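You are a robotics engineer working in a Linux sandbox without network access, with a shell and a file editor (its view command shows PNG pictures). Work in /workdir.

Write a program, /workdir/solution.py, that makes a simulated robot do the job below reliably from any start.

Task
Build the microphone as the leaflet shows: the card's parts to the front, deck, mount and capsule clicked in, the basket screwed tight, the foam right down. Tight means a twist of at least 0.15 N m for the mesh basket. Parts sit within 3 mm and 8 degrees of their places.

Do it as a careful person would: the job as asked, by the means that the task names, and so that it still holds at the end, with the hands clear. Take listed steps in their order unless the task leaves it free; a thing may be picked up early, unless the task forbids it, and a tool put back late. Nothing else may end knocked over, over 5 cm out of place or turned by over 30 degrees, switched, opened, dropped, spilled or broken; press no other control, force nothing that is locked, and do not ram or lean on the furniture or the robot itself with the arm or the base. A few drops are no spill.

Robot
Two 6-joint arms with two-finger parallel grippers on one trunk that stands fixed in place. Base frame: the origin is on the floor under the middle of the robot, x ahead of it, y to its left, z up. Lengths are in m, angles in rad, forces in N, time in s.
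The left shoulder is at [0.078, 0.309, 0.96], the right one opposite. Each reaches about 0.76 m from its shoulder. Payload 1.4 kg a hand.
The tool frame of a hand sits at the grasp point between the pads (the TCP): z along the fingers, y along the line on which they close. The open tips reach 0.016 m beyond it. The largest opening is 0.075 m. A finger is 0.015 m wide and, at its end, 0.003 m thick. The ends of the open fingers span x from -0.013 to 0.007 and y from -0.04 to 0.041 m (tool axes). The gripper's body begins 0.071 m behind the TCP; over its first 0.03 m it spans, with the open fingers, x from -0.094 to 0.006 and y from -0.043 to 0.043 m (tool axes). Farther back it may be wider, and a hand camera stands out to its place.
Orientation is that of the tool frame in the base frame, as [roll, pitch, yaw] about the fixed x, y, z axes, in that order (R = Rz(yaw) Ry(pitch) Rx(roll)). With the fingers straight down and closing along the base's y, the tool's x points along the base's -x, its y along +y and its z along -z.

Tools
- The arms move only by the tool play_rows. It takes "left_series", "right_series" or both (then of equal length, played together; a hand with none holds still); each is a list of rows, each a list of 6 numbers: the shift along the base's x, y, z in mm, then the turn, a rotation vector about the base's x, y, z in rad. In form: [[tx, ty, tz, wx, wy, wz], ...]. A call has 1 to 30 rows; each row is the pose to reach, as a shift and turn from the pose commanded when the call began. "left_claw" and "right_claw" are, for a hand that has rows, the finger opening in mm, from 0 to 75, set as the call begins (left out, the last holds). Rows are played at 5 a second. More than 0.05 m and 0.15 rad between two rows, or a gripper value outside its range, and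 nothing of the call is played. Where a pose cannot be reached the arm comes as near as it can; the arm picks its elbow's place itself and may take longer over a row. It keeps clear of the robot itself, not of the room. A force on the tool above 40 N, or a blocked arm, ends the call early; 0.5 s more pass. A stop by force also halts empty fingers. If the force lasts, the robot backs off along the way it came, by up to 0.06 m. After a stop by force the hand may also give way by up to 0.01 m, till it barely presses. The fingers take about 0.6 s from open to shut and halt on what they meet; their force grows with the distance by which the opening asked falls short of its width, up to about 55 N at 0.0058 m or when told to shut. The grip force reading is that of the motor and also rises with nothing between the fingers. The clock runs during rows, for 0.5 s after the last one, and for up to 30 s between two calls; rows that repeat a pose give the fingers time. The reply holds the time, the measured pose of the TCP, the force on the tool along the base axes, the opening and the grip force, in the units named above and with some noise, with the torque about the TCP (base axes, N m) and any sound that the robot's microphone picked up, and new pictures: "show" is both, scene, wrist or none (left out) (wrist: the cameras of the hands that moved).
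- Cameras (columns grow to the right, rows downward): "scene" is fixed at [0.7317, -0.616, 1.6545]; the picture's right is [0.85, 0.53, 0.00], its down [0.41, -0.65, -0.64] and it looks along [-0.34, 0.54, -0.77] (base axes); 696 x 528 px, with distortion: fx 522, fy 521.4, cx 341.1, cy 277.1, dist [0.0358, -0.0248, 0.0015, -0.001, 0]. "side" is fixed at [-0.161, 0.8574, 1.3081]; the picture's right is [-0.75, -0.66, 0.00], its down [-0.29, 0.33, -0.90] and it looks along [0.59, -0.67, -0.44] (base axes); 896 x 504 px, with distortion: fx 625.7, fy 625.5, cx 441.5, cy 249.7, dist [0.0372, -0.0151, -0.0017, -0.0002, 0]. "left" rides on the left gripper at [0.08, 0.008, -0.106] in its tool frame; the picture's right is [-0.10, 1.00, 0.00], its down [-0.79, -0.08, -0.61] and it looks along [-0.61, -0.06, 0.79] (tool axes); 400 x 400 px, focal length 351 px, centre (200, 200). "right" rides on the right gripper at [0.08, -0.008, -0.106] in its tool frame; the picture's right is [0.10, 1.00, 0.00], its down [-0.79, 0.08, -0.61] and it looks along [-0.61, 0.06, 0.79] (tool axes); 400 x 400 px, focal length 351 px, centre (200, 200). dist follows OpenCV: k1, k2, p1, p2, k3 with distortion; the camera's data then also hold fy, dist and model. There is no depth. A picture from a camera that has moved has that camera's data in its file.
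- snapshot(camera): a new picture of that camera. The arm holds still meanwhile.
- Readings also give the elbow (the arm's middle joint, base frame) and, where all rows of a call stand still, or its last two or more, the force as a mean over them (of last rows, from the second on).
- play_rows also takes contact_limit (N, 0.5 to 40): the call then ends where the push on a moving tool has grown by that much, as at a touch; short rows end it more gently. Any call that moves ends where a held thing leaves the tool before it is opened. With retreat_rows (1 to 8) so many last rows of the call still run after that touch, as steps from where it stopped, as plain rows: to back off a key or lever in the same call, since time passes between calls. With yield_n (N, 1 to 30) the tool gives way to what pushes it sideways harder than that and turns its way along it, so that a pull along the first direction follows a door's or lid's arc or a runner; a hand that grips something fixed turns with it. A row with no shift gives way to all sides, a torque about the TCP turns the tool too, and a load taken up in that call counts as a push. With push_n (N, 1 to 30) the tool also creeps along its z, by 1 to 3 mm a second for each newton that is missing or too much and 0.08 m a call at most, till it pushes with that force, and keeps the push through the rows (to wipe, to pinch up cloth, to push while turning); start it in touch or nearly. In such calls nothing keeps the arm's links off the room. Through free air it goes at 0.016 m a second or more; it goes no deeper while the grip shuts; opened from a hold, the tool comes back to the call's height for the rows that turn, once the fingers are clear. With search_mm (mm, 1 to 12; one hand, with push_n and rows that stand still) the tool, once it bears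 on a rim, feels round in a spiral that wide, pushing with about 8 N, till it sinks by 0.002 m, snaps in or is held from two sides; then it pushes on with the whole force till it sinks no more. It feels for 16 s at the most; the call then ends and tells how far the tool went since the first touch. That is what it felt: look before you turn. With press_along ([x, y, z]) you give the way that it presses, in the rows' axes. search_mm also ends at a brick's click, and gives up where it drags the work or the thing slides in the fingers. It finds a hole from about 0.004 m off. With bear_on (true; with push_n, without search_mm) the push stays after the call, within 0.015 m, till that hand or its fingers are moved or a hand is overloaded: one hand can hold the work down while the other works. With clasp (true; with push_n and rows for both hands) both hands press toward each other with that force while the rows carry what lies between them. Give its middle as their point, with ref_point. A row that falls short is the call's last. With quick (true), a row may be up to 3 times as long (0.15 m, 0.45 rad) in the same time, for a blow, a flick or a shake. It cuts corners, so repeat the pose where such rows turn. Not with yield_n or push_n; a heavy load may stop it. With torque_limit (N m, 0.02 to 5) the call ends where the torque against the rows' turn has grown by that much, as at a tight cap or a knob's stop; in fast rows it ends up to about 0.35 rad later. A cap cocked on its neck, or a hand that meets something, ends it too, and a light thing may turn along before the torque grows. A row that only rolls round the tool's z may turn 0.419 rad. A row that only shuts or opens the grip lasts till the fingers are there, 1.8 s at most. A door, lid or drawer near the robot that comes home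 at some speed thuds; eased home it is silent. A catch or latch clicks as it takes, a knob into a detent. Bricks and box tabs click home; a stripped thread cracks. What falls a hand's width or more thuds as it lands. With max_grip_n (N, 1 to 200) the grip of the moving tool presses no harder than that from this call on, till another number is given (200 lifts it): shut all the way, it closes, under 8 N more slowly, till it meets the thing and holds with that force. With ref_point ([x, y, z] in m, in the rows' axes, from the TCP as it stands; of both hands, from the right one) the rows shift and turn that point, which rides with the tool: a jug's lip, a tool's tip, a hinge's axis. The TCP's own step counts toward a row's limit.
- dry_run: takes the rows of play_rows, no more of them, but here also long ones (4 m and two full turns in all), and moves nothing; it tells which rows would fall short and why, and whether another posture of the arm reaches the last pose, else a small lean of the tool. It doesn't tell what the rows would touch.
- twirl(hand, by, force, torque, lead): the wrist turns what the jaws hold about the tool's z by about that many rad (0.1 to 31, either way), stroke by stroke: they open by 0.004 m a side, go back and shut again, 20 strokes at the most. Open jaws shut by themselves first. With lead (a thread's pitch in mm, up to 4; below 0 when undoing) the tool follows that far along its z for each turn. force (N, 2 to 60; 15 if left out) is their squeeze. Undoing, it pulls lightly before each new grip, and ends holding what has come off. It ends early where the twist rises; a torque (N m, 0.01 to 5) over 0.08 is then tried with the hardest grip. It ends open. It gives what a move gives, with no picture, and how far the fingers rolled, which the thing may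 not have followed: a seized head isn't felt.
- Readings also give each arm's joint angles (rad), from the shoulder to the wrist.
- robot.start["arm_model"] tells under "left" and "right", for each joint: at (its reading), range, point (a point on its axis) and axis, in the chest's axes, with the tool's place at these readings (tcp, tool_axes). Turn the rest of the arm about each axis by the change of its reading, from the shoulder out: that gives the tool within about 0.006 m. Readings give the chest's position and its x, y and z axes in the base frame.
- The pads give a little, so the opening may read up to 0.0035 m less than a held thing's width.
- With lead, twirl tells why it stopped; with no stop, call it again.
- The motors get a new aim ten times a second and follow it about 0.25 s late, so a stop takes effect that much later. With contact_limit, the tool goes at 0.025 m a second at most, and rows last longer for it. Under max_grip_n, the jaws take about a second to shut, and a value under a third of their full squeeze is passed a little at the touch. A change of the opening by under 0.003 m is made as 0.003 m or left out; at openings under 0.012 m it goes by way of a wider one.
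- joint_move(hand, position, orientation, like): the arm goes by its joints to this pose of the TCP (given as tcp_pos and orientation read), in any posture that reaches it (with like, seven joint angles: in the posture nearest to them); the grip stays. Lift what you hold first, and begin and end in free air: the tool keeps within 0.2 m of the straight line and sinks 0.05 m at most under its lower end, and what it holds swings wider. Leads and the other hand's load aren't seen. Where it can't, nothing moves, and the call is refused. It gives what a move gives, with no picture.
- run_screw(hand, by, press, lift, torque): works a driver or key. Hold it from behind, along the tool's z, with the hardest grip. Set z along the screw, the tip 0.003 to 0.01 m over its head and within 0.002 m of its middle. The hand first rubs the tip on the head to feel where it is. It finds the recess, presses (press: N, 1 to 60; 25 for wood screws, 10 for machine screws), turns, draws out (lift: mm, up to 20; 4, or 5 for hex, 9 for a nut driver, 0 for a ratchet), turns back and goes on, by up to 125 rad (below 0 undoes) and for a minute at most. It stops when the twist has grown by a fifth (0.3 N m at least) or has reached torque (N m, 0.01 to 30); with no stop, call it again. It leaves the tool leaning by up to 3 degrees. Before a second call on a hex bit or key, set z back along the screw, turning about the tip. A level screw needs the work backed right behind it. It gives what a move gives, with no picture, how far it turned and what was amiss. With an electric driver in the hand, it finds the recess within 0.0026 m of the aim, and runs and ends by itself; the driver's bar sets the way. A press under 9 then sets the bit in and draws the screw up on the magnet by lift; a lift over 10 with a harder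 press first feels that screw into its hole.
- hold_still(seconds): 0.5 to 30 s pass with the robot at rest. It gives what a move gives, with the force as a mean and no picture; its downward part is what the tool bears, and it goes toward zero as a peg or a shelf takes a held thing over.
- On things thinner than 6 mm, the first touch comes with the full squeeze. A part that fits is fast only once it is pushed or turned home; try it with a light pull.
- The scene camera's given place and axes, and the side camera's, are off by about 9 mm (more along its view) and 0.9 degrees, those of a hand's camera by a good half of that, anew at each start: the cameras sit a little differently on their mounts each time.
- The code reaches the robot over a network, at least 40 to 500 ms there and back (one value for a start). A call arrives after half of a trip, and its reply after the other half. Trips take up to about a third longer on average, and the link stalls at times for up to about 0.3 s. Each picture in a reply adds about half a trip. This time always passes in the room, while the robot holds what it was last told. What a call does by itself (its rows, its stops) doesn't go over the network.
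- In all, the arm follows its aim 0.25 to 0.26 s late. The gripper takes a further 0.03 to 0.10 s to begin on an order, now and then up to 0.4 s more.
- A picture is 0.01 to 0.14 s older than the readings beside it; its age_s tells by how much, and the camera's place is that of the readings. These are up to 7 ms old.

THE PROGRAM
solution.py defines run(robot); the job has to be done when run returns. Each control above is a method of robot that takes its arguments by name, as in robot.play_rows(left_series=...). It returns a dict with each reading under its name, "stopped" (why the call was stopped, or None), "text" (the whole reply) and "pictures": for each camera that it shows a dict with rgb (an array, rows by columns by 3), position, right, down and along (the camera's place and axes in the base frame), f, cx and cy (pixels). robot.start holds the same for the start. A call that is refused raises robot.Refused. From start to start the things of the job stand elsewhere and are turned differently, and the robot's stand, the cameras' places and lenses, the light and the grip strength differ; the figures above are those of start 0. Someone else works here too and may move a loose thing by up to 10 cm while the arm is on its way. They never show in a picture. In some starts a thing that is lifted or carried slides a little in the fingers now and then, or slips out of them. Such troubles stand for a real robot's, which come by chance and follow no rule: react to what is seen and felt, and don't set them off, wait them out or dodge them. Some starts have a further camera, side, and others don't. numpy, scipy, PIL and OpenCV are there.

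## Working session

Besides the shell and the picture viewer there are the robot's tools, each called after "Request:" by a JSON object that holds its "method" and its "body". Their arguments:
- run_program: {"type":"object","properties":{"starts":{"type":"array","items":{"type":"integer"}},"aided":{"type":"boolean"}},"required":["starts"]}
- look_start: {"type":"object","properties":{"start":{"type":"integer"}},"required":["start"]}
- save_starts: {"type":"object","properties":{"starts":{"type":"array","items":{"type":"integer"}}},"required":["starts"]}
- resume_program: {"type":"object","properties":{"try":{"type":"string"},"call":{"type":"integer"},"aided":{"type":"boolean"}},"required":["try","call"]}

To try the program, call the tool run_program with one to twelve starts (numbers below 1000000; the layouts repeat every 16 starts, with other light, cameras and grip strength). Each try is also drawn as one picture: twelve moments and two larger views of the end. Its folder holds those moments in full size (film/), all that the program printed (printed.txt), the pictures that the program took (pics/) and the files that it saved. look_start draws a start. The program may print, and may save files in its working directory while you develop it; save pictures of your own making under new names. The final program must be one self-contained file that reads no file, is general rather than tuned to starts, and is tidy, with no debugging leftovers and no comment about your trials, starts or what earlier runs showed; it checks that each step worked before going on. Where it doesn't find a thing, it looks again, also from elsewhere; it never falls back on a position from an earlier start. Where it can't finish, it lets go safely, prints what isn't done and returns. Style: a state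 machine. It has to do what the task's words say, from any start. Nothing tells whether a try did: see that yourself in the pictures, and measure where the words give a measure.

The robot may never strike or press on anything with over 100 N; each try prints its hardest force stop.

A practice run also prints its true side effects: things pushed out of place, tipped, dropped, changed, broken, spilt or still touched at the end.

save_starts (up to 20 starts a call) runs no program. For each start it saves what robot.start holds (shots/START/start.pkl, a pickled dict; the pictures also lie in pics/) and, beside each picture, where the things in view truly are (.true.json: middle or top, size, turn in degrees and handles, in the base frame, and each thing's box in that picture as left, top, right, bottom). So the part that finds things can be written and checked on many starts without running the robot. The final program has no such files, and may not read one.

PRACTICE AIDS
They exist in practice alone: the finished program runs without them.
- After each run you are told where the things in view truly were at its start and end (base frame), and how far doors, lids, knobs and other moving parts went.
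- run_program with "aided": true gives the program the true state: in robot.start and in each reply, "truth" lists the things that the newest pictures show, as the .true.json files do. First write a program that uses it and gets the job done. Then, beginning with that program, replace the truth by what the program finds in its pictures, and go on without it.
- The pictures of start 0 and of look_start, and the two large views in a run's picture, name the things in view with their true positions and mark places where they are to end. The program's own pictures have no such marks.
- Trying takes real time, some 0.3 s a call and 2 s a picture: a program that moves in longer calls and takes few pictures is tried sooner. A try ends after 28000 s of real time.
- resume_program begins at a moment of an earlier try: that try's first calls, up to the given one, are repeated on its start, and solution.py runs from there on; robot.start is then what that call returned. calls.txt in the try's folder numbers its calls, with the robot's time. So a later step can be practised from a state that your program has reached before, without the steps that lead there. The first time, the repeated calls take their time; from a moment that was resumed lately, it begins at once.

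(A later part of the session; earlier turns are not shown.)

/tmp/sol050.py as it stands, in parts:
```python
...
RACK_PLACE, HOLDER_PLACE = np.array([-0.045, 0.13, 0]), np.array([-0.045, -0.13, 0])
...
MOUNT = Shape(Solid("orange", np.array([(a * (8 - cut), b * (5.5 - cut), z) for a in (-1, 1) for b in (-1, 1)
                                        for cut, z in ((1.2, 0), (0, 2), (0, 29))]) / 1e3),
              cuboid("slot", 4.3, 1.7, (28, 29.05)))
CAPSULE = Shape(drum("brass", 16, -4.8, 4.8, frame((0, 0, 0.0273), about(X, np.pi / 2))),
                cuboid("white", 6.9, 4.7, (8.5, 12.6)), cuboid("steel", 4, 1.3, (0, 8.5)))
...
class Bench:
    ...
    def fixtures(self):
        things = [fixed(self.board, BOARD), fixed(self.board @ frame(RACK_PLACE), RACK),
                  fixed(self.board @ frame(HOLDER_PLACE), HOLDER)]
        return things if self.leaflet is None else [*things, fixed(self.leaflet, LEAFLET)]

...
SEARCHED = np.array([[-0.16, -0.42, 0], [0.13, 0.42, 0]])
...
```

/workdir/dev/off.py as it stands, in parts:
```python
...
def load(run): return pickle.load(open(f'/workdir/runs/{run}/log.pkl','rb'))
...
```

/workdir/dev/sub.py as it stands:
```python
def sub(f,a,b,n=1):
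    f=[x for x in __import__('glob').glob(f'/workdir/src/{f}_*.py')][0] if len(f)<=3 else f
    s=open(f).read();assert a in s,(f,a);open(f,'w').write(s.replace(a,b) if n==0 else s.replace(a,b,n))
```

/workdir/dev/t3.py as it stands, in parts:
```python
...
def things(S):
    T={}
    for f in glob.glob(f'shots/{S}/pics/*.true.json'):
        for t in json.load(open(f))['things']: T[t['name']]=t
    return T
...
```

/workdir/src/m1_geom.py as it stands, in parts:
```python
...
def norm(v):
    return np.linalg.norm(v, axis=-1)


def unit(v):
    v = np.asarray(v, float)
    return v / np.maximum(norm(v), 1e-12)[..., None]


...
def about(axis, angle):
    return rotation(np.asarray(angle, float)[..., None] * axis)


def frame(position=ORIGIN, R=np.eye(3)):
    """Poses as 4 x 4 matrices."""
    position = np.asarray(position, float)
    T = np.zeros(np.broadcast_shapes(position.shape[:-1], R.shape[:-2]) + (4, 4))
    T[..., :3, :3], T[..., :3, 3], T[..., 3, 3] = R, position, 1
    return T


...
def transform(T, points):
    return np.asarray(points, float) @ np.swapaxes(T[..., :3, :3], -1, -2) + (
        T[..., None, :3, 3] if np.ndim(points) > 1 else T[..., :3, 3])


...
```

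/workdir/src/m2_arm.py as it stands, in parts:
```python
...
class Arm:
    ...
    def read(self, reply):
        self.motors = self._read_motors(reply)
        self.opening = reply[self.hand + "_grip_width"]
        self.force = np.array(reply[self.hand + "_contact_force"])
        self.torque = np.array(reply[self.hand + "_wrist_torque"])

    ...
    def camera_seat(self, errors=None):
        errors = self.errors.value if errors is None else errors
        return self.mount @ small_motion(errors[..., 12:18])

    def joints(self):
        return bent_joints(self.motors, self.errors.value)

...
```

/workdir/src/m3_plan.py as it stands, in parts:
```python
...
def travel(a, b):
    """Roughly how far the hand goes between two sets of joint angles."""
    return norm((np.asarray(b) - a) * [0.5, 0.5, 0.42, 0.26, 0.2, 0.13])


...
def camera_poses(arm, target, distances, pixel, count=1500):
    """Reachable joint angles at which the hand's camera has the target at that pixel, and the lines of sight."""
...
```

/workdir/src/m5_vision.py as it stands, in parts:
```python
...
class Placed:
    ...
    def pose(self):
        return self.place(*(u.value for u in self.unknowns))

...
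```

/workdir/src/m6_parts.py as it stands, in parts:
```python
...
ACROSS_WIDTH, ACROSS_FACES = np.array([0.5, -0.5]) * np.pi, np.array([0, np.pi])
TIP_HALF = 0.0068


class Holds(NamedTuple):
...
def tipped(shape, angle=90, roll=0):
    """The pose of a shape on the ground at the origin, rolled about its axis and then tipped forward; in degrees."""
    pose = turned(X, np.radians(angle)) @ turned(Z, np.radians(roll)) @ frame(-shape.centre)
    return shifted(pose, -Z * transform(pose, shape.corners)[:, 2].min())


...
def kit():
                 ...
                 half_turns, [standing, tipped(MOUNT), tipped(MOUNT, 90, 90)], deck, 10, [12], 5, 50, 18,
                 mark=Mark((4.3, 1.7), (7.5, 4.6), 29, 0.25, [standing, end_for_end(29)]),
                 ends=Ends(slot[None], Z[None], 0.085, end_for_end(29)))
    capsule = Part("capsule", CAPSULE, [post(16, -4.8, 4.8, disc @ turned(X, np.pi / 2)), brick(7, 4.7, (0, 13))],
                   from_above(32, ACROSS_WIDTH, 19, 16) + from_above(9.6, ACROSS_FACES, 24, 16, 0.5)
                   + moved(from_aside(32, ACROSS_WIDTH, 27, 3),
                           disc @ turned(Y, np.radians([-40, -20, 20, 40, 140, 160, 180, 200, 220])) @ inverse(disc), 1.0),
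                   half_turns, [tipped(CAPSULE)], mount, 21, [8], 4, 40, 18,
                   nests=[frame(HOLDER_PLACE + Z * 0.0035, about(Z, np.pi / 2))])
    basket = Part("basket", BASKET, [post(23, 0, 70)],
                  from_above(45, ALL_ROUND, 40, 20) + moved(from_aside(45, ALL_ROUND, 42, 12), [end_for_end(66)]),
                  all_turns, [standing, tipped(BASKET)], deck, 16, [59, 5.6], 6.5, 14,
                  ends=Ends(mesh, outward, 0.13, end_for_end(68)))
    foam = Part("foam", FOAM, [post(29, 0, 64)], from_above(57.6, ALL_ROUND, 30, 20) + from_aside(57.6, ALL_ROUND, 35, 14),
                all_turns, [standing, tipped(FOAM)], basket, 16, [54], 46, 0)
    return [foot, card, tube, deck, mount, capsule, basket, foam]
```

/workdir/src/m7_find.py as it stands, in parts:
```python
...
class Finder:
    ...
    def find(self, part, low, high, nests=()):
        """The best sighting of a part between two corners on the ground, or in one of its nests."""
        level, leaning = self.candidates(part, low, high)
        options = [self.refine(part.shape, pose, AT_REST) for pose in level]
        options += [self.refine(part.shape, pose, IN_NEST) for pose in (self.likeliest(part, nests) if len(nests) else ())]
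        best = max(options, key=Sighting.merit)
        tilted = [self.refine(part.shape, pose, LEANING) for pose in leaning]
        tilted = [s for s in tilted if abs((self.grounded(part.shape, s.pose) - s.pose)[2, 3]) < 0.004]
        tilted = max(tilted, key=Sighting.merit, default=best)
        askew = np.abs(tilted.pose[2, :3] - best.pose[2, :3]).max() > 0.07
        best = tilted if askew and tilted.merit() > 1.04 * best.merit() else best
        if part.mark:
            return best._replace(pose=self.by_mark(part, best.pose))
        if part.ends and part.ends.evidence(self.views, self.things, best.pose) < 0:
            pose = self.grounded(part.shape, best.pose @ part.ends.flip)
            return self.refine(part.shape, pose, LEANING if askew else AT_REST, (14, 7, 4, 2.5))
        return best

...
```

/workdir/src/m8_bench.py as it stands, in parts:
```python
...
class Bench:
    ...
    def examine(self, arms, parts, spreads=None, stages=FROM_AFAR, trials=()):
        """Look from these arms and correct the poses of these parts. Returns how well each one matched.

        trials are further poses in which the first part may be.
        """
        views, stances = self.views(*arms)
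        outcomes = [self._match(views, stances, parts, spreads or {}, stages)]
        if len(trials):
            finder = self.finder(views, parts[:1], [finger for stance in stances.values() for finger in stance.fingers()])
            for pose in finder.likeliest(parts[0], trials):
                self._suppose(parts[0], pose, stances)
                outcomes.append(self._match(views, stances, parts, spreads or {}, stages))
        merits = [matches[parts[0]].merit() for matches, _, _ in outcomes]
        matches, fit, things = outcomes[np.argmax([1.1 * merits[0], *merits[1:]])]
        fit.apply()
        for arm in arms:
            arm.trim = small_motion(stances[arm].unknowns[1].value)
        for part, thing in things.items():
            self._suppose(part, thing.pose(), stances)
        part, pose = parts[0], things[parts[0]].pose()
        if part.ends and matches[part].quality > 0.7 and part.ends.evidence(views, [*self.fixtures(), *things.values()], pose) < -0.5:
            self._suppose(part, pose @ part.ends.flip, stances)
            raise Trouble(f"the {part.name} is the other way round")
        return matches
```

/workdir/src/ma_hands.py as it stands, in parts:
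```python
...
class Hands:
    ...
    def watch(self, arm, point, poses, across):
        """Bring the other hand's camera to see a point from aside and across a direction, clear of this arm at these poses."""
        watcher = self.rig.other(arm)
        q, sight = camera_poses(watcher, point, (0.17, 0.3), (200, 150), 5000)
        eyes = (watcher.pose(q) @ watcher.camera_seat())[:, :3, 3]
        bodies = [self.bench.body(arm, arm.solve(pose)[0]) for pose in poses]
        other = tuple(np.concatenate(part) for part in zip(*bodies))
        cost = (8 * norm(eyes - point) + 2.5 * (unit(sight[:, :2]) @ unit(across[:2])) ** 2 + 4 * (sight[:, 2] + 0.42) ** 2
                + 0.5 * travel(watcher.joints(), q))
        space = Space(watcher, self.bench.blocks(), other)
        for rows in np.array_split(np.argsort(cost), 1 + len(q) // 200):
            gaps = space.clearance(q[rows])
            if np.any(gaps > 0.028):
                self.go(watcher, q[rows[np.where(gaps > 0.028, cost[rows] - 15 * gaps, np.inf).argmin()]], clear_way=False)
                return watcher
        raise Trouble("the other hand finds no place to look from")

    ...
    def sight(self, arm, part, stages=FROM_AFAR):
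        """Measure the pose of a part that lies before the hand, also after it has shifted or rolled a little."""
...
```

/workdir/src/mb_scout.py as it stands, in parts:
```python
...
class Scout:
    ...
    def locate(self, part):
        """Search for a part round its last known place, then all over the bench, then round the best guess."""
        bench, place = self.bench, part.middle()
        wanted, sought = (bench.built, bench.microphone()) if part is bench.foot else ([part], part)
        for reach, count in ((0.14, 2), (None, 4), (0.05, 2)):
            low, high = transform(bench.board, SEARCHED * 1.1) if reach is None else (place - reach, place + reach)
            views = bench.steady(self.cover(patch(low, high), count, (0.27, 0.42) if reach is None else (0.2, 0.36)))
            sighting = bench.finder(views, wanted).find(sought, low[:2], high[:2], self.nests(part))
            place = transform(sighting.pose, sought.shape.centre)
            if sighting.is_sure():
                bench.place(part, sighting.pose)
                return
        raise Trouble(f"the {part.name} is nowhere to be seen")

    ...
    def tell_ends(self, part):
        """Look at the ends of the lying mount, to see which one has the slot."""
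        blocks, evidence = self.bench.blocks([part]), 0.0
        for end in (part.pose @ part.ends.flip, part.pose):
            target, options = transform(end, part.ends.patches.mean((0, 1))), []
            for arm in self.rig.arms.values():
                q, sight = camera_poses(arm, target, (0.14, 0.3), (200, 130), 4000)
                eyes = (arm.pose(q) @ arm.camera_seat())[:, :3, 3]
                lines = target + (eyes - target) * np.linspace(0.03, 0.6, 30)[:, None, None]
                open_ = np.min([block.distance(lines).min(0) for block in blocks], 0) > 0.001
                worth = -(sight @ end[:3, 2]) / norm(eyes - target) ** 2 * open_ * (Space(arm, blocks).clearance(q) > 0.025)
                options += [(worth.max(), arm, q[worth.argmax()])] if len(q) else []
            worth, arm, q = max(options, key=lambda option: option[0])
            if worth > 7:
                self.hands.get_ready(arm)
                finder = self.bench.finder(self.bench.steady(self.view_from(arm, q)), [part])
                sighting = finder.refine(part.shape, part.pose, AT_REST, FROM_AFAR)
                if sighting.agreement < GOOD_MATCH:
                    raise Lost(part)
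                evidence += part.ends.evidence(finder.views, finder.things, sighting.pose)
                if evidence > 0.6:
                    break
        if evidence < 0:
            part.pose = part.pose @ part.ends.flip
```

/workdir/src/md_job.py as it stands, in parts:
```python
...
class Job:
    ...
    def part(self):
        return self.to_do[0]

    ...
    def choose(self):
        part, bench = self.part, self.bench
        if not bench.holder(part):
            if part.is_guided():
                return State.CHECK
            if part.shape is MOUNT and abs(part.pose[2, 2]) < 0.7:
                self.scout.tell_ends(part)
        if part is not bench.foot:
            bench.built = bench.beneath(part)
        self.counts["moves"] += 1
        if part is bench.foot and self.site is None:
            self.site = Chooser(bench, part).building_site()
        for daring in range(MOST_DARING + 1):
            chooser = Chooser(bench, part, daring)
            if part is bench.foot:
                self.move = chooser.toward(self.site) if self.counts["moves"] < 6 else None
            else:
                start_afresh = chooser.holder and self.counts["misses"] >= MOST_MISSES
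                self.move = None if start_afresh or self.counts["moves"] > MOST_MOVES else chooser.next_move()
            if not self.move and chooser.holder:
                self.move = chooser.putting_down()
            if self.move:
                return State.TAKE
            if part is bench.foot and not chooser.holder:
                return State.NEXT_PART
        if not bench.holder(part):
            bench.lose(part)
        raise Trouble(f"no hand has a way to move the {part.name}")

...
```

```bash
cd /workdir && cat dev/sub.py; python3 - <<'E'
exec(open('dev/sub.py').read())
sub('m7','''        if part.ends and part.ends.evidence(self.views, self.things, best.pose) < 0:''','''        if part.ends and part.ends.evidence(self.views, self.things, best.pose) < -CLEAR_ENDS:''')
sub('m8','''[*self.fixtures(), *things.values()], pose) < -0.5:''','''[*self.fixtures(), *things.values()], pose) < -CLEAR_ENDS:''')
sub('m6','''TIP_HALF = 0.0068
''','''TIP_HALF = 0.0068
CLEAR_ENDS = 0.5
''')
sub('mb','''        """Look at the ends of the lying mount, to see which one has the slot."""
        blocks, evidence = self.bench.blocks([part]), 0.0
        for end in (part.pose @ part.ends.flip, part.pose):
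            target, options = transform(end, part.ends.patches.mean((0, 1))), []
''','''        """Look closely at the ends of a lying part, to see which is which."""
        blocks, evidence = self.bench.blocks([part]), 0.0
        for end in (part.pose @ part.ends.flip, part.pose):
            target, options = transform(end, part.ends.patches.mean((0, 1))), []
            normal = max(part.ends.normals @ end[:3, :3].T, key=lambda normal: normal[2])
''')
sub('mb','''-(sight @ end[:3, 2]) / norm''','''-(sight @ normal) / norm''')
sub('md','''            if part.shape is MOUNT and abs(part.pose[2, 2]) < 0.7:''','''            if part.ends and abs(part.pose[2, 2]) < 0.7:''')
sub('ma','''        q, sight = camera_poses(watcher, point, (0.17, 0.3), (200, 150), 5000)
        eyes = (watcher.pose(q) @ watcher.camera_seat())[:, :3, 3]
''','''        q, sight = camera_poses(watcher, point, (0.17, 0.42), (200, 150), 10000)
        eyes = (watcher.pose(q) @ watcher.camera_seat())[:, :3, 3]
''')
sub('ma','''        cost = (8 * norm(eyes - point) + 2.5 * (unit(sight[:, :2]) @ unit(across[:2])) ** 2 + 4 * (sight[:, 2] + 0.42) ** 2
                + 0.5 * travel(watcher.joints(), q))''','''        far = norm(eyes - point)
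        cost = (8 * far + 30 * np.maximum(far - 0.3, 0) + 2.5 * (unit(sight[:, :2]) @ unit(across[:2])) ** 2
                + 4 * (sight[:, 2] + 0.42) ** 2 + 0.5 * travel(watcher.joints(), q))''')
E
awk '$1>=361 && $1<=560' runs/052_start87/trace.txt | cut -c1-200
```

```text
def sub(f,a,b,n=1):
    f=[x for x in __import__('glob').glob(f'/workdir/src/{f}_*.py')][0] if len(f)<=3 else f
    s=open(f).read();assert a in s,(f,a);open(f,'w').write(s.replace(a,b) if n==0 else s.replace(a,b,n))
361   ex T mount 92/90/59 88/89/95 0/0/0 100/94/119 81/78/231 d[-0.2 -0.5 -0.3 -0.6 -0.3  0.4] off[-0.4  0.3 -0.2][0.6 1.  1. ] TRUE xy[0. 0.] z132 yaw2 tilt0
361 NEXT_PART mount t889
361 CHOOSE capsule t889
361   move right cost3.6 w32 lean30 through=True goal=None
361 TAKE capsule t889
364   ex  capsule 100/95/118 d[ 0.4  0.1  0.1 -0.   0.1  0.1] 
370   taken w30.7/32.0 dev[-0.   0.2  0.8]
372 STOP stopped in row 7 (right hand): the held thing left the tool; the commanded pose is now the measured one
373 TROUBLE a move ended early (stopped in row 7 (right hand): the held thing left the tool; the commanded pose is now the measured one)
373 RECOVER capsule t915
376 LOCATE capsule t924
390   find capsule agr0.65 odds0.19 n887 at[ 631.4 -154.2  767.5] up[-9.6 -0.7  2.6] err[162.4 -47.2 -21.5]
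390 CHOOSE capsule t967
390 TROUBLE no hand has a way to move the capsule
390 RECOVER capsule t967
392 LOCATE capsule t991
404   find capsule agr0.22 odds-2.00 n22230 at[499.  -40.9 951.8] up[ 0.1  0.1 10. ] err[ 30.   66.1 162.8]
425   find capsule agr0.52 odds0.65 n2843 at[464.5 -98.7 787.1] up[-5.3 -8.4 -0.7] err[-4.5  8.3 -1.9]
437   find capsule agr0.59 odds0.97 n5220 at[ 463.9 -107.9  781.5] up[-0.6  8.9  4.5] err[-5.1 -0.9 -7.5]
437 CHOOSE capsule t1147
437   move right cost17.5 w32 lean61 through=False goal=None
437 TAKE capsule t1147
440   ex  capsule 57/91/135 d[ 1.3 -0.1  0.1  0.  -0.   0.6] 
441   ex T capsule 58/92/132 d[ 1.6  0.3  0.  -0.   0.   4.1] 
458 MOVED microphone capsule [ 0. -2.  0.]
462 TROUBLE the fingers do not get round the capsule
462 RECOVER capsule t1207
465 LOCATE capsule t1216
478   find capsule agr0.69 odds0.99 n2383 at[ 463.2 -100.1  786.6] up[ 1.1 -9.1 -3.9] err[-6.8  9.9 -2.4]
478 CHOOSE capsule t1258
478   move left cost18.6 w32 lean119 through=False goal=(array([442.8,   7.7, 773.8]), array([ 0., 10.,  0.]))
478 TAKE capsule t1258
483   ex  capsule 66/94/128 d[-0.  -0.2  0.   0.   0.   1.8] 
484   ex T capsule 63/93/134 d[-0.5  0.   0.  -0.   0.   0.5] 
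501   taken w30.5/32.0 dev[-0.5 -0.3 -0.6]
503 SET_DOWN capsule t1327
506   ex  capsule 75/94/91 d[-1.6  0.   2.9  0.5 -1.6 -0.6] 
512   ex  capsule 56/82/114 d[ 2.  -0.7 -0.3 -0.  -0.   1.2] 
513   ex T capsule 87/82/107 d[-14.7   4.2  -0.1   0.   -0.  -32.5] 
513 CHOOSE capsule t1354
513   move left cost9.5 w32 lean90 through=False goal=None
513 TAKE capsule t1354
517   ex  capsule 86/66/126 d[-0.5  0.1 -0.3 -0.1  0.   0.3] 
526   taken w30.7/32.0 dev[-0.   0.9  0.1]
527 INSERT capsule t1391
532   ex  capsule 91/83/216 84/89/243 0/0/0 97/92/124 89/85/266 94/79/71 d[-0.5  0.1 -1.1  1.   1.4 -0.1] off[-3.   0.9 18.3][ 1.7 -0.2 -1. ] TRUE xy[ 0. -3.] z172 yaw-180 tilt0
539   ex  capsule 89/80/225 82/89/242 0/0/0 97/93/174 81/82/310 92/82/72 d[ 0.2 -0.4  0.4 -0.1 -0.9 -0.9] off[-0.5 -0.7 11.6][-0.9  1.8  0.1] TRUE xy[0. 0.] z164 yaw-179 tilt2
540     sink 2 h1.3
540     lower 4 h1.3
541     press 3 h1.3
544 CHECK capsule t1440
550   ex T capsule 100/87/107 93/92/59 0/0/0 98/95/105 69/76/220 68/86/38 d[ 1.  -0.1 -0.2  0.5 -0.9  0.8] off[ 0.1 -1.3  0.9][-1.3  0.4  1.2] TRUE xy[0. 0.] z155 yaw-180 tilt0
550 PUSH_HOME capsule t1460
553   ex  capsule 97/89/122 0/0/0 0/0/0 0/0/0 89/63/141 86/86/37 d[ 0.5 -0.  -0.8  0.2  0.5  0.1] off[ 0.3 -1.5  0.1][-0.8  0.1  0.9] TRUE xy[0. 0.] z155 yaw-180 tilt0
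```

```bash
cd /workdir && python3 - <<'E'
import cv2,numpy as np
ims=[cv2.resize(cv2.imread(f'runs/052_start87/ex{n:04d}.jpg'),None,fx=.62,fy=.62,interpolation=cv2.INTER_AREA) for n in (364,441,484,506,513,517)]
cv2.imwrite('/tmp/m.png',np.vstack([np.hstack(ims[:3]),np.hstack(ims[3:])]))
E
```

```text
(no output)
```

View /tmp/m.png

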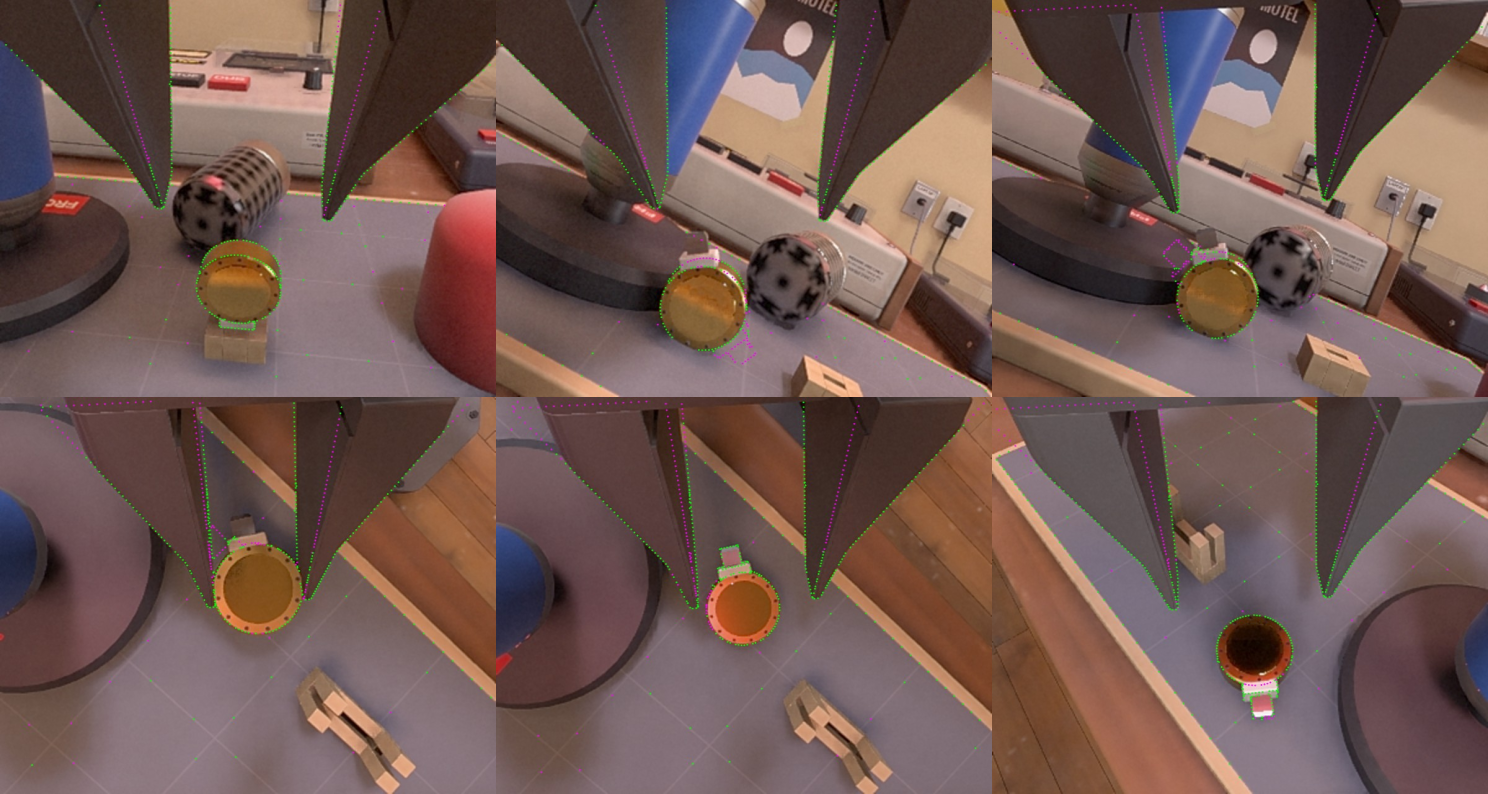

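```bash
cd /workdir && export OMP_NUM_THREADS=1 && python3 - <<'E'
exec(open('dev/sub.py').read())
sub('m6','''                   nests=[frame(HOLDER_PLACE + Z * 0.0035, about(Z, np.pi / 2))])''','''                   nests=[frame(HOLDER_PLACE + Z * 0.0035, about(Z, np.pi / 2))],
                   leans=[tipped(CAPSULE, angle, 90) for angle in (65, 110, 155)])''')
sub('mb','''        for reach, count in ((0.14, 2), (None, 4), (0.05, 2)):
            low, high = transform(bench.board, SEARCHED * 1.1) if reach is None else (place - reach, place + reach)
''','''        whole = transform(bench.board, SEARCHED * 1.1)
        for reach, count in ((0.14, 2), (None, 4), (0.05, 2)):
            low, high = whole if reach is None else np.minimum([place - reach, place + reach], [whole[1, 0], 1, 1])
''')
E
cat dev/refind.py; python3 dev/refind.py 052_start87 0376_locate 376 390 capsule; python3 dev/refind.py 052_start87 0465_locate 465 478 capsule
```

```text
"""usage: refind.py RUN STATE a b PART: runs the finder on the pictures of calls a..b"""
exec(open('/workdir/dev/replay.py').read().split("if __name__")[0])
np.set_printoptions(precision=3,suppress=True,linewidth=200)
job,st=job_at(sys.argv[1],sys.argv[2],False);d=job.robot.d;b=job.bench;views=[]
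for i in range(int(sys.argv[3]),int(sys.argv[4])+1):
    r=d['log'][i-1-d['base']]['reply']
    for a in job.rig.arms.values(): a.read(r)
    for h,p in (r.get('pictures') or {}).items(): views.append(View(Stance(job.rig.arms[h]),p,b.tint[h]))
b.steady(views);part=next(p for p in b.parts if p.name==sys.argv[5]);place=part.middle()
_r=Finder.refine
def r(self,shape,pose,*a):
    s=_r(self,shape,pose,*a);print('refine',transform(pose,shape.centre),pose[:3,2],'->',transform(s.pose,shape.centre),np.array(s[1:]),round(s.merit()));return s
Finder.refine=r
f=b.finder(views,[part]);print('at last pose',place,f.evidence.weigh(part.shape,part.pose));f.refine(part.shape,part.pose,AT_REST)
s=f.find(part,place[:2]-.14,place[:2]+.14,job.scout.nests(part));print(transform(s.pose,part.shape.centre),s[1:])
at last pose [ 0.469 -0.159  0.834] [[-2461.464 -1478.734 -1502.717 -2810.008]
 [ 1069.      784.      771.     1246.   ]]
refine [ 0.469 -0.159  0.834] [-0.014  0.     1.   ] -> [ 0.467 -0.159  0.835] [-7958.233  3828.        0.167] 78
refine [ 0.467 -0.104  0.781] [ 0.03  -0.422 -0.906] -> [ 0.465 -0.103  0.781] [2088.11  2161.       0.586] 1226
refine [ 0.465 -0.099  0.787] [ 0.118 -0.932 -0.342] -> [ 0.463 -0.097  0.787] [1418.446 2512.       0.658] 1160
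refine [ 0.466 -0.113  0.783] [-0.27   0.865  0.423] -> [ 0.464 -0.108  0.783] [1227.114 2299.       0.584] 856
refine [ 0.467 -0.108  0.786] [-0.282  0.896 -0.342] -> [ 0.465 -0.108  0.786] [ 663.077 2438.       0.5  ] 493
refine [ 0.468 -0.102  0.781] [-0.101  0.41  -0.906] -> [ 0.467 -0.103  0.781] [ 187.339 2187.       0.33 ] 160
refine [ 0.499 -0.041  0.943] [0.009 0.008 1.   ] -> [ 0.499 -0.041  0.943] [0. 0. 0.] 0
refine [ 0.499 -0.041  0.947] [0.009 0.008 1.   ] -> [ 0.499 -0.041  0.947] [0. 0. 0.] 0
refine [ 0.499 -0.041  0.953] [0.009 0.008 1.   ] -> [ 0.499 -0.041  0.953] [0. 0. 0.] 0
refine [ 0.468 -0.16   0.794] [-0. -0.  1.] -> [ 0.468 -0.16   0.794] [-6161.499  3031.        0.257] 118
refine [ 0.465 -0.101  0.789] [ 0.116 -0.582 -0.804] -> [ 0.463 -0.1    0.789] [3259.409 2369.       0.949] 3672
refine [ 0.467 -0.104  0.782] [ 0.08  -0.506 -0.859] -> [ 0.465 -0.103  0.785] [2985.87  2118.       0.709] 2164
refine [ 0.465 -0.108  0.785] [-0.142  0.983  0.121] -> [ 0.463 -0.108  0.784] [ 667.194 2507.       0.638] 724
[ 0.463 -0.1    0.789] (np.float64(3259.40869140625), np.float64(2369.0), np.float64(0.94921875))
at last pose [ 0.465 -0.108  0.782] [[ 320.248  259.948  422.64  1088.364]
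 [ 411.     338.     603.     982.   ]]
refine [ 0.465 -0.108  0.782] [-0.137  0.883  0.448] -> [ 0.465 -0.11   0.782] [2287.149 2426.       0.702] 1775
refine [ 0.464 -0.102  0.79 ] [-0.022 -0.422 -0.906] -> [ 0.463 -0.102  0.79 ] [4276.803 2465.       0.84 ] 3859
refine [ 0.464 -0.099  0.787] [ 0.046 -0.939 -0.342] -> [ 0.463 -0.1    0.787] [2140.322 2466.       0.644] 1489
refine [ 0.463 -0.1    0.783] [ 0.26  -0.868  0.423] -> [ 0.463 -0.1    0.782] [2404.998 2338.       0.659] 1664
refine [ 0.465 -0.112  0.786] [-0.106  0.934 -0.342] -> [ 0.464 -0.111  0.786] [1185.781 2383.       0.505] 682
refine [ 0.465 -0.098  0.783] [ 0.043  0.42  -0.906] -> [ 0.464 -0.098  0.783] [ 787.463 2376.       0.498] 528
refine [ 0.499 -0.041  0.943] [0.009 0.008 1.   ] -> [ 0.499 -0.041  0.943] [0. 0. 0.] 0
refine [ 0.499 -0.041  0.947] [0.009 0.008 1.   ] -> [ 0.499 -0.041  0.947] [0. 0. 0.] 0
refine [ 0.499 -0.041  0.953] [0.009 0.008 1.   ] -> [ 0.499 -0.041  0.953] [0. 0. 0.] 0
refine [ 0.468 -0.16   0.794] [-0. -0.  1.] -> [ 0.469 -0.16   0.794] [-4862.544  2397.        0.296] 116
refine [ 0.463 -0.1    0.791] [ 0.068 -0.531 -0.845] -> [ 0.463 -0.102  0.789] [4462.511 2446.       0.92 ] 4582
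refine [ 0.463 -0.101  0.788] [ 0.134 -0.946 -0.295] -> [ 0.463 -0.1    0.787] [2303.957 2405.       0.684] 1712
refine [ 0.466 -0.111  0.783] [-0.13   0.88   0.456] -> [ 0.464 -0.11   0.782] [2281.899 2451.       0.725] 1864
[ 0.463 -0.102  0.79 ] (np.float64(4276.8028564453125), np.float64(2465.0), np.float64(0.8395061728395061))
```

```bash
cd /workdir && awk '($1>=214 && $1<=256) || $1>=462' runs/052_start93/trace.txt | cut -c1-200; grep -h "TIGHT\|True" runs/05*/trace.txt | grep stroke | awk '{print $NF}' | tr '\n' ' '
```

```text
214   ex T tube 96/96/203 89/94/368 0/0/0 d[ 0.7  0.  -0.4  0.2 -0.2 -0.2] off[-0.4 -0.1  0.3][-0.3  0.1 -0. ] TRUE xy[1. 0.] z48 yaw130 tilt180
214 NEXT_PART tube t608
214 CHOOSE deck t608
214   move left cost3.4 w46 lean20 through=True goal=None
214 TAKE deck t608
217   ex  deck 87/92/304 d[-0.2  0.1  0.1  0.1 -0.1 -0.8] 
233   taken w44.9/45.6 dev[-0.   0.7 -0. ]
235 INSERT deck t649
239   ex  deck 70/83/480 82/89/489 0/0/0 95/95/331 d[ 0.9  0.1 -1.  -0.3  1.  -0.1] off[ 2.   2.3 14. ][ 1.5 -0.7  0.5] TRUE xy[-1.  2.] z136 yaw178 tilt1
243   ex  deck 64/82/490 84/89/470 0/0/0 94/95/325 d[-0.1  0.   0.  -0.3 -0.7  0.3] off[-0.5 -0.8 10.5][-1.2 -0.3 -0.5] TRUE xy[ 1. -1.] z132 yaw176 tilt2
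244     sink 0 h1.0
244     lower 2 h1.0
245     press 6 h1.1
247 HEARD snap
247     press 24 h-0.1
251 CHECK deck t692
256   ex T deck 87/82/241 96/92/178 0/0/0 99/94/93 d[-0.3 -0.1  0.4 -0.   0.4 -0.1] off[0.4 0.8 0.5][ 0.1 -1.2 -0.6] TRUE xy[0. 0.] z122 yaw176 tilt0
256 NEXT_PART deck t705
256 CHOOSE mount t705
256   move left cost2.8 w16 lean20 through=True goal=None
256 TAKE mount t705
462   ex T basket 99/89/153 0/0/0 0/0/0 98/94/58 92/83/101 0/0/0 0/0/0 d[-0.2 -0.6 -0.8 -0.3  0.5 -0.1] off[0.1 0.8 4.1][0.7 0.8 0. ] TRUE xy[0. 0.] z141 yaw46 tilt0
462 TIGHTEN basket t1224
465   ex T basket 96/77/213 0/0/0 0/0/0 84/55/19 85/87/60 0/0/0 0/0/0 d[ 0.9  0.1  0.1 -0.1 -0.3 -0. ] off[0.7 0.4 4.1][0.4 1.  0. ] TRUE xy[0. 0.] z141 yaw46 tilt0
486     stroke 2.4 False 6 6 5 8 9 9 6 9 8 7 2 5 deck-3
504     stroke 4.8 False 6 8 8 8 9 12 3 9 8 7 7 5 deck-3
523     stroke 7.2 False 5 6 4 8 7 5 7 11 8 5 7 5 deck-3
540     stroke 9.6 False 6 4 10 3 8 7 10 7 9 6 3 9 deck-3
557     stroke 12.0 False 2 9 6 6 8 8 9 7 12 3 3 7 deck-3
574     stroke 14.4 False 8 4 9 6 4 6 4 7 7 3 7 4 deck-4
594     stroke 16.8 False 4 3 10 8 7 4 5 7 11 7 5 8 deck-3
606     stroke 17.9 False 6 5 7 10 10 9 deck-3
636 HEARD pop
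639 HEARD snap
639     stroke 18.9 False 2 1 1 1 0 0 -3 -3 5 7 5 1 -4 1 0 7 9 8 13 12 12 20 15 deck-3
651 HEARD pop
651 MOVED microphone capsule [-2.  1.  0.]
654 HEARD snap
654     stroke 19.0 False 27 19 16 24 19 deck-5
661     stroke 19.1 True 27 40 deck-5
663 CHECK basket t1720
666   ex T basket 92/78/158 95/91/76 0/0/0 98/94/63 85/79/60 0/0/0 0/0/0 d[ 0.2 -0.3 -3.2 -0.1 -0.3  0.5] off[0.1 0.2 1.3][0.2 1.  0. ] TRUE xy[-1.  1.] z138 yaw44 tilt0
666 NEXT_PART basket t1726
666 CHOOSE foam t1726
666   move left cost2.2 w58 lean30 through=True goal=None
666 TAKE foam t1726
668   ex  foam 74/80/197 d[-0.6  0.3 -0.1  0.   0.2  3.6] 
692 STOP stopped in row 1 (left hand): the held thing left the tool; the commanded pose is now the measured one
693   taken w52.6/57.6 dev[ 0.   0.  -0.8]
694 INSERT foam t1780
697   ex  foam 62/85/287 80/90/145 0/0/0 100/96/102 86/91/69 0/0/0 0/0/0 90/87/187 d[ 0.2  0.4  0.2 -0.7  1.1 -0.7] off[-0.9 -0.2 65.1][ 1.1 -0.6 -0. ] TRUE xy[ 0. -1.] z218 yaw117 tilt1
702   ex  foam 54/88/321 88/90/154 0/0/0 98/96/87 90/91/71 0/0/0 0/0/0 94/87/163 d[-0.   2.1 -0.5 -2.1 -0.4  1. ] off[ 1.5 -0.6 57.5][-2.  -1.6  0. ] TRUE xy[-1.  1.] z211 yaw114 tilt1
707   ex  foam 52/85/321 87/89/152 0/0/0 99/96/96 88/90/69 0/0/0 0/0/0 94/87/159 d[ 0.6  0.5 -0.6 -0.5  0.6 -0.6] off[ 1.3  0.4 56.7][ 0.1 -0.1 -0. ] TRUE xy[-1.  1.] z209 yaw114 tilt3
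709   ex  foam 55/84/325 85/90/155 0/0/0 99/96/108 86/92/71 0/0/0 0/0/0 93/87/163 d[-0.2 -0.3  0.1  0.5 -0.1 -0.9] off[ 0.1  0.2 57.8][0.2 0.7 0. ] TRUE xy[-1.  0.] z211 yaw112 tilt2
711     sink 48 h50.6
712     lower 46 h49.9
715 CHECK foam t1828
720   ex T foam 83/92/166 0/0/0 0/0/0 94/93/33 88/74/66 0/0/0 0/0/0 87/62/39 d[ -1.9   0.7 -50.5   0.4   0.4  -0.3] off[ 0.7 -0.1 -0.5][-0.3 -0.1  0. ] TRUE xy[-1.  1.] z154 yaw104 tilt0
720 NEXT_PART foam t1841
720 FINISH  t1841
deck-1 deck-2 deck-1 deck-3 deck-2 deck-2 deck0 deck0 deck0 deck0 deck-2 deck-3 deck-1 deck1 deck0 deck-5 deck-2 deck-3 
```

```bash
cd /workdir && cat > dev/yaws.py <<'E'
"""true yaws of card/deck/mount/capsule rel. to the foot, when the capsule is in and at the end"""
import glob,pickle,sys,numpy as np
w=lambda a,p:(a+p/2)%p-p/2
for pat in sys.argv[1:]:
  for f in sorted(glob.glob(f'/workdir/runs/{pat}*/ex.pkl')):
    E=pickle.load(open(f,'rb'));T={};rows=[];snap={}
    for e in E:
        T.update(e['true']);snap[e['part']]=dict(T)
    out=[]
    for k in('deck','capsule','foam'):
        if k not in snap: continue
        t=snap[k];y=t['microphone foot']['yaw'];c=np.array(t['microphone foot']['centre'])
        out.append(' '.join(f"{w(t[n]['yaw']-y,180):5.1f}" for n in (['capsule deck'] if k=='deck' else ['circuit card','capsule deck','capsule mount','microphone capsule'])))
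    off=' '.join(f"{np.linalg.norm(np.array(t[n]['centre'])[:2]-c[:2])*1e3:.1f}" for n in ['circuit card','body tube','capsule deck','capsule mount','microphone capsule','mesh basket','foam hood'])
    print(f.split('/')[-2],' | '.join(out),'|',off)
E
python3 dev/yaws.py 049 05
```

```text
049_start65  -1.0 |   0.0  -1.0   1.0   1.0 |   0.0  -1.0   1.0   1.0 | 6.1 0.0 0.0 0.0 0.0 0.0 1.4
049_start66  -2.0 |   0.0  -2.0   0.0  -7.0 |   0.0  -2.0   0.0  -7.0 | 6.1 1.4 1.4 1.4 1.4 1.4 1.0
049_start67   0.0 |   0.0   0.0   0.0   1.0 |   0.0  -4.0  -3.0  -3.0 | 5.1 1.0 1.0 1.0 1.0 1.0 1.4
049_start68   0.0 |   0.0   0.0  -2.0  -2.0 |   0.0  -1.0  -3.0  -3.0 | 6.0 1.0 0.0 0.0 0.0 0.0 0.0
049_start71  | 6.0 1.0 0.0 0.0 0.0 0.0 0.0
049_start74  -1.0 |   0.0  -1.0   1.0  -1.0 |   0.0  -1.0   1.0   0.0 | 6.0 0.0 0.0 0.0 0.0 0.0 1.0
050_start69  -1.0 |   1.0  -1.0  -1.0  -2.0 |   0.0  -1.0  -1.0  -2.0 | 6.0 0.0 0.0 0.0 0.0 0.0 1.0
050_start70  -1.0 |   0.0  -1.0   1.0   1.0 |   0.0  -2.0   0.0   0.0 | 6.0 0.0 1.0 1.0 1.0 1.0 0.0
050_start71  -1.0 |   0.0  -1.0   0.0   0.0 |   0.0  -1.0   0.0   0.0 | 5.1 1.0 0.0 0.0 0.0 0.0 1.0
050_start72  -1.0 |   0.0  -1.0   1.0   0.0 |   0.0  -3.0  -1.0  -2.0 | 6.0 0.0 0.0 0.0 0.0 0.0 0.0
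050_start75   0.0 |   0.0   0.0  -1.0  -1.0 |   0.0  -2.0  -3.0  -3.0 | 6.1 0.0 1.0 1.0 1.0 1.0 1.0
050_start78   1.0 |   0.0   1.0   1.0  -1.0 |   0.0  -2.0  -2.0  -4.0 | 6.0 0.0 0.0 0.0 0.0 0.0 1.0
051_start72   1.0 |   0.0   1.0   1.0   1.0 |   0.0   0.0   0.0   0.0 | 6.0 0.0 0.0 0.0 0.0 0.0 1.0
051_start78   0.0 |   0.0   0.0   2.0   1.0 |   0.0   0.0   1.0   1.0 | 5.1 0.0 0.0 0.0 0.0 0.0 0.0
051_start80   1.0 |   0.0   1.0  -1.0   1.0 |   0.0   0.0  -2.0  -1.0 | 6.0 1.0 0.0 0.0 0.0 0.0 0.0
051_start81   0.0 |   0.0   0.0   0.0   1.0 |   0.0   0.0   0.0   1.0 | 5.1 1.0 0.0 0.0 0.0 0.0 1.0
051_start82  -2.0 |   0.0  -2.0  -1.0  -2.0 |   0.0  -2.0  -1.0  -2.0 | 5.1 1.0 0.0 0.0 0.0 0.0 0.0
051_start83  -1.0 |   0.0  -1.0  -2.0  -2.0 |   0.0  -3.0  -4.0  -4.0 | 6.0 0.0 1.0 1.0 1.0 1.0 2.0
052_start87  -1.0 |   0.0  -1.0   2.0   1.0 |   0.0  -1.0   2.0   1.0 | 5.1 1.0 0.0 0.0 0.0 0.0 0.0
052_start89   1.0 |   0.0   1.0   1.0   0.0 |   0.0   1.0   1.0   0.0 | 6.0 1.0 0.0 0.0 0.0 0.0 1.0
052_start92   0.0 |   0.0   0.0   1.0  -1.0 |   0.0   0.0   1.0  -1.0 | 6.1 0.0 0.0 0.0 0.0 0.0 1.4
052_start93  -4.0 |   0.0  -3.0   1.0   0.0 |   0.0  -5.0  -2.0  -2.0 | 6.0 1.0 1.4 1.4 1.4 1.4 1.4
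052_start95  -2.0 |   0.0  -2.0  -1.0  -1.0 |   0.0  -2.0  -1.0  -1.0 | 6.1 1.0 0.0 0.0 0.0 0.0 0.0
052_start97  -1.0 |   0.0  -1.0  -1.0   1.0 |   0.0  -3.0  -2.0  -1.0 | 6.1 0.0 0.0 0.0 0.0 0.0 0.0
```

```bash
cd /workdir && sed -n '/CHOOSE capsule/,/CHOOSE basket/p' runs/049_start66/trace.txt | cut -c1-220;  sed -n '/CHOOSE mount/,/CHOOSE basket/p' runs/052_start93/trace.txt | cut -c1-220
```

```text
292 CHOOSE capsule t684
292   move right cost10.3 w32 lean90 through=False goal=None
292 TAKE capsule t684
297   ex  capsule 91/91/141 d[ 0.2  0.1 -0.2  0.  -0.   0.3] 
309   taken w30.5/32.0 dev[0.1 0.8 0.1]
310 INSERT capsule t723
315   ex  capsule 92/84/261 99/86/112 0/0/0 96/87/162 84/75/351 74/82/99 d[ 0.2  0.3 -0.6 -0.2  0.3  0.3] off[ 1.2 -1.7 16.6][-0.6 -0.2 -0.2] TRUE xy[-1. -1.] z170 yaw179 tilt1
325   ex  capsule 91/83/258 96/88/112 0/0/0 97/87/177 88/74/353 72/82/93 d[ 0.1 -0.  -0.  -0.3 -0.1 -0.1] off[-0.3  0.1 10.2][0.9 0.2 0.2] TRUE xy[0. 0.] z163 yaw179 tilt1
326     sink 2 h2.7
326     lower 4 h2.7
327     press 3 h1.3
330 CHECK capsule t776
336   ex T capsule 99/86/112 0/0/0 0/0/0 100/94/75 79/79/226 100/92/35 d[ 0.5  0.1 -0.1  0.3 -0.5 -2.8] off[0.8 0.4 1. ][ 0.6 -0.8 -2.5] TRUE xy[0. 0.] z155 yaw173 tilt0
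336 PUSH_HOME capsule t797
339   ex  capsule 99/82/125 0/0/0 0/0/0 0/0/0 96/73/136 95/94/41 d[ 0.9  0.3 -0.5  0.6  0.1 -2.7] off[0.5 0.7 0.4][ 0.5 -0.2 -4.3] TRUE xy[0. 0.] z155 yaw173 tilt0
346   taken w30.8/32.0 dev[-0.  -0.3 -0.6]
346     lower 2 h0.5
347     press 6 h0.5
349     press 18 h0.3
351 HEARD snap
351     press 21 h-0.9
354 CHECK capsule t831
357   ex T capsule 96/85/111 0/0/0 0/0/0 100/93/71 81/80/233 85/91/33 d[ 0.2  0.4  0.4 -0.4 -0.4  0. ] off[ 0.2  0.5 -0.4][ 0.7 -0.3 -4.5] TRUE xy[0. 0.] z153 yaw173 tilt0
357 NEXT_PART capsule t835
357 CHOOSE basket t835
256 CHOOSE mount t705
256   move left cost2.8 w16 lean20 through=True goal=None
256 TAKE mount t705
259   ex  mount 98/92/96 d[-0.  -0.1 -0.1 -0.  -0.   0. ] 
265   taken w15.1/16.0 dev[ 0.  -0.5  0.5]
267 INSERT mount t731
271   ex  mount 82/83/103 83/89/319 0/0/0 98/94/171 87/85/446 d[ 0.1 -0.2 -0.5  0.5 -0.2  0.2] off[-0.6  1.2 24.6][-0.4  0.3 -0.3] TRUE xy[-2. -1.] z158 yaw178 tilt1
276   ex  mount 76/82/94 82/89/325 0/0/0 97/94/179 87/84/449 d[0.1 0.2 0.1 0.1 0.  0.9] off[-0.4  0.2 17.3][-0.3  0.1 -0.9] TRUE xy[ 0. -1.] z150 yaw179 tilt1
277     sink 6 h10.4
278     press 3 h10.7
279     press 6 h10.7
282     sink 16 h12.6
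289   ex  mount 71/86/94 87/90/334 0/0/0 96/94/185 85/80/444 d[-0.  -0.   0.1  0.1 -0.   0.1] off[-0.9 -0.5 14.7][-0.4  0.4 -0.2] TRUE xy[ 0. -1.] z148 yaw-180 tilt1
291   ex  mount 72/84/92 85/89/330 0/0/0 97/94/183 88/81/449 d[-0.2 -0.1  0.4 -0.   0.2  0.1] off[-0.4 -0.7 14.6][-0.3  0.2 -0.8] TRUE xy[0. 0.] z148 yaw179 tilt1
292     sink 6 h9.0
293     lower 2 h1.3
294     press 6 h0.4
296     press 18 h0.4
298 HEARD snap
298     press 21 h-0.9
302 CHECK mount t815
306   ex T mount 98/92/60 94/93/153 0/0/0 93/94/88 82/78/226 d[-0.1  0.1  0.6 -1.   0.5  0.6] off[ 0.1 -0.1 -0.3][0.6 0.9 0.9] TRUE xy[0. 0.] z132 yaw-180 tilt0
306 NEXT_PART mount t826
306 CHOOSE capsule t826
306   move left cost3.2 w32 lean30 through=True goal=None
306 TAKE capsule t826
309   ex  capsule 97/96/119 d[ 0.7  0.  -0.  -0.1  0.   0.1] 
320   taken w30.9/32.0 dev[-0.   0.5 -0.8]
321 INSERT capsule t858
324   ex  capsule 95/89/174 78/87/106 0/0/0 95/94/144 85/81/441 88/94/113 d[-0.4 -0.1 -1.4  0.3 -1.6 -0.2] off[-2.5  0.7 19. ][-1.2  0.2 -0.6] TRUE xy[ 0. -2.] z172 yaw178 tilt1
329   ex  capsule 91/86/178 84/87/102 0/0/0 97/94/164 84/83/434 86/94/113 d[ 0.  -0.  -0.1  0.2 -0.  -0.4] off[ 0.1 -0.4 11.7][-0.5  0.8  0.9] TRUE xy[1. 0.] z165 yaw179 tilt2
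330     sink 2 h1.9
330     lower 2 h1.9
331     press 6 h1.8
333 HEARD snap
333     press 18 h0.3
337 CHECK capsule t898
341   ex T capsule 99/88/109 80/95/30 0/0/0 97/94/92 68/79/219 62/88/37 d[ 1.2  0.1 -0.1 -0.2 -1.3  0.4] off[-0.3 -1.8  0. ][-0.8  0.1  1.8] TRUE xy[0. 0.] z153 yaw-180 tilt0
341 NEXT_PART capsule t909
341 CHOOSE basket t909
```

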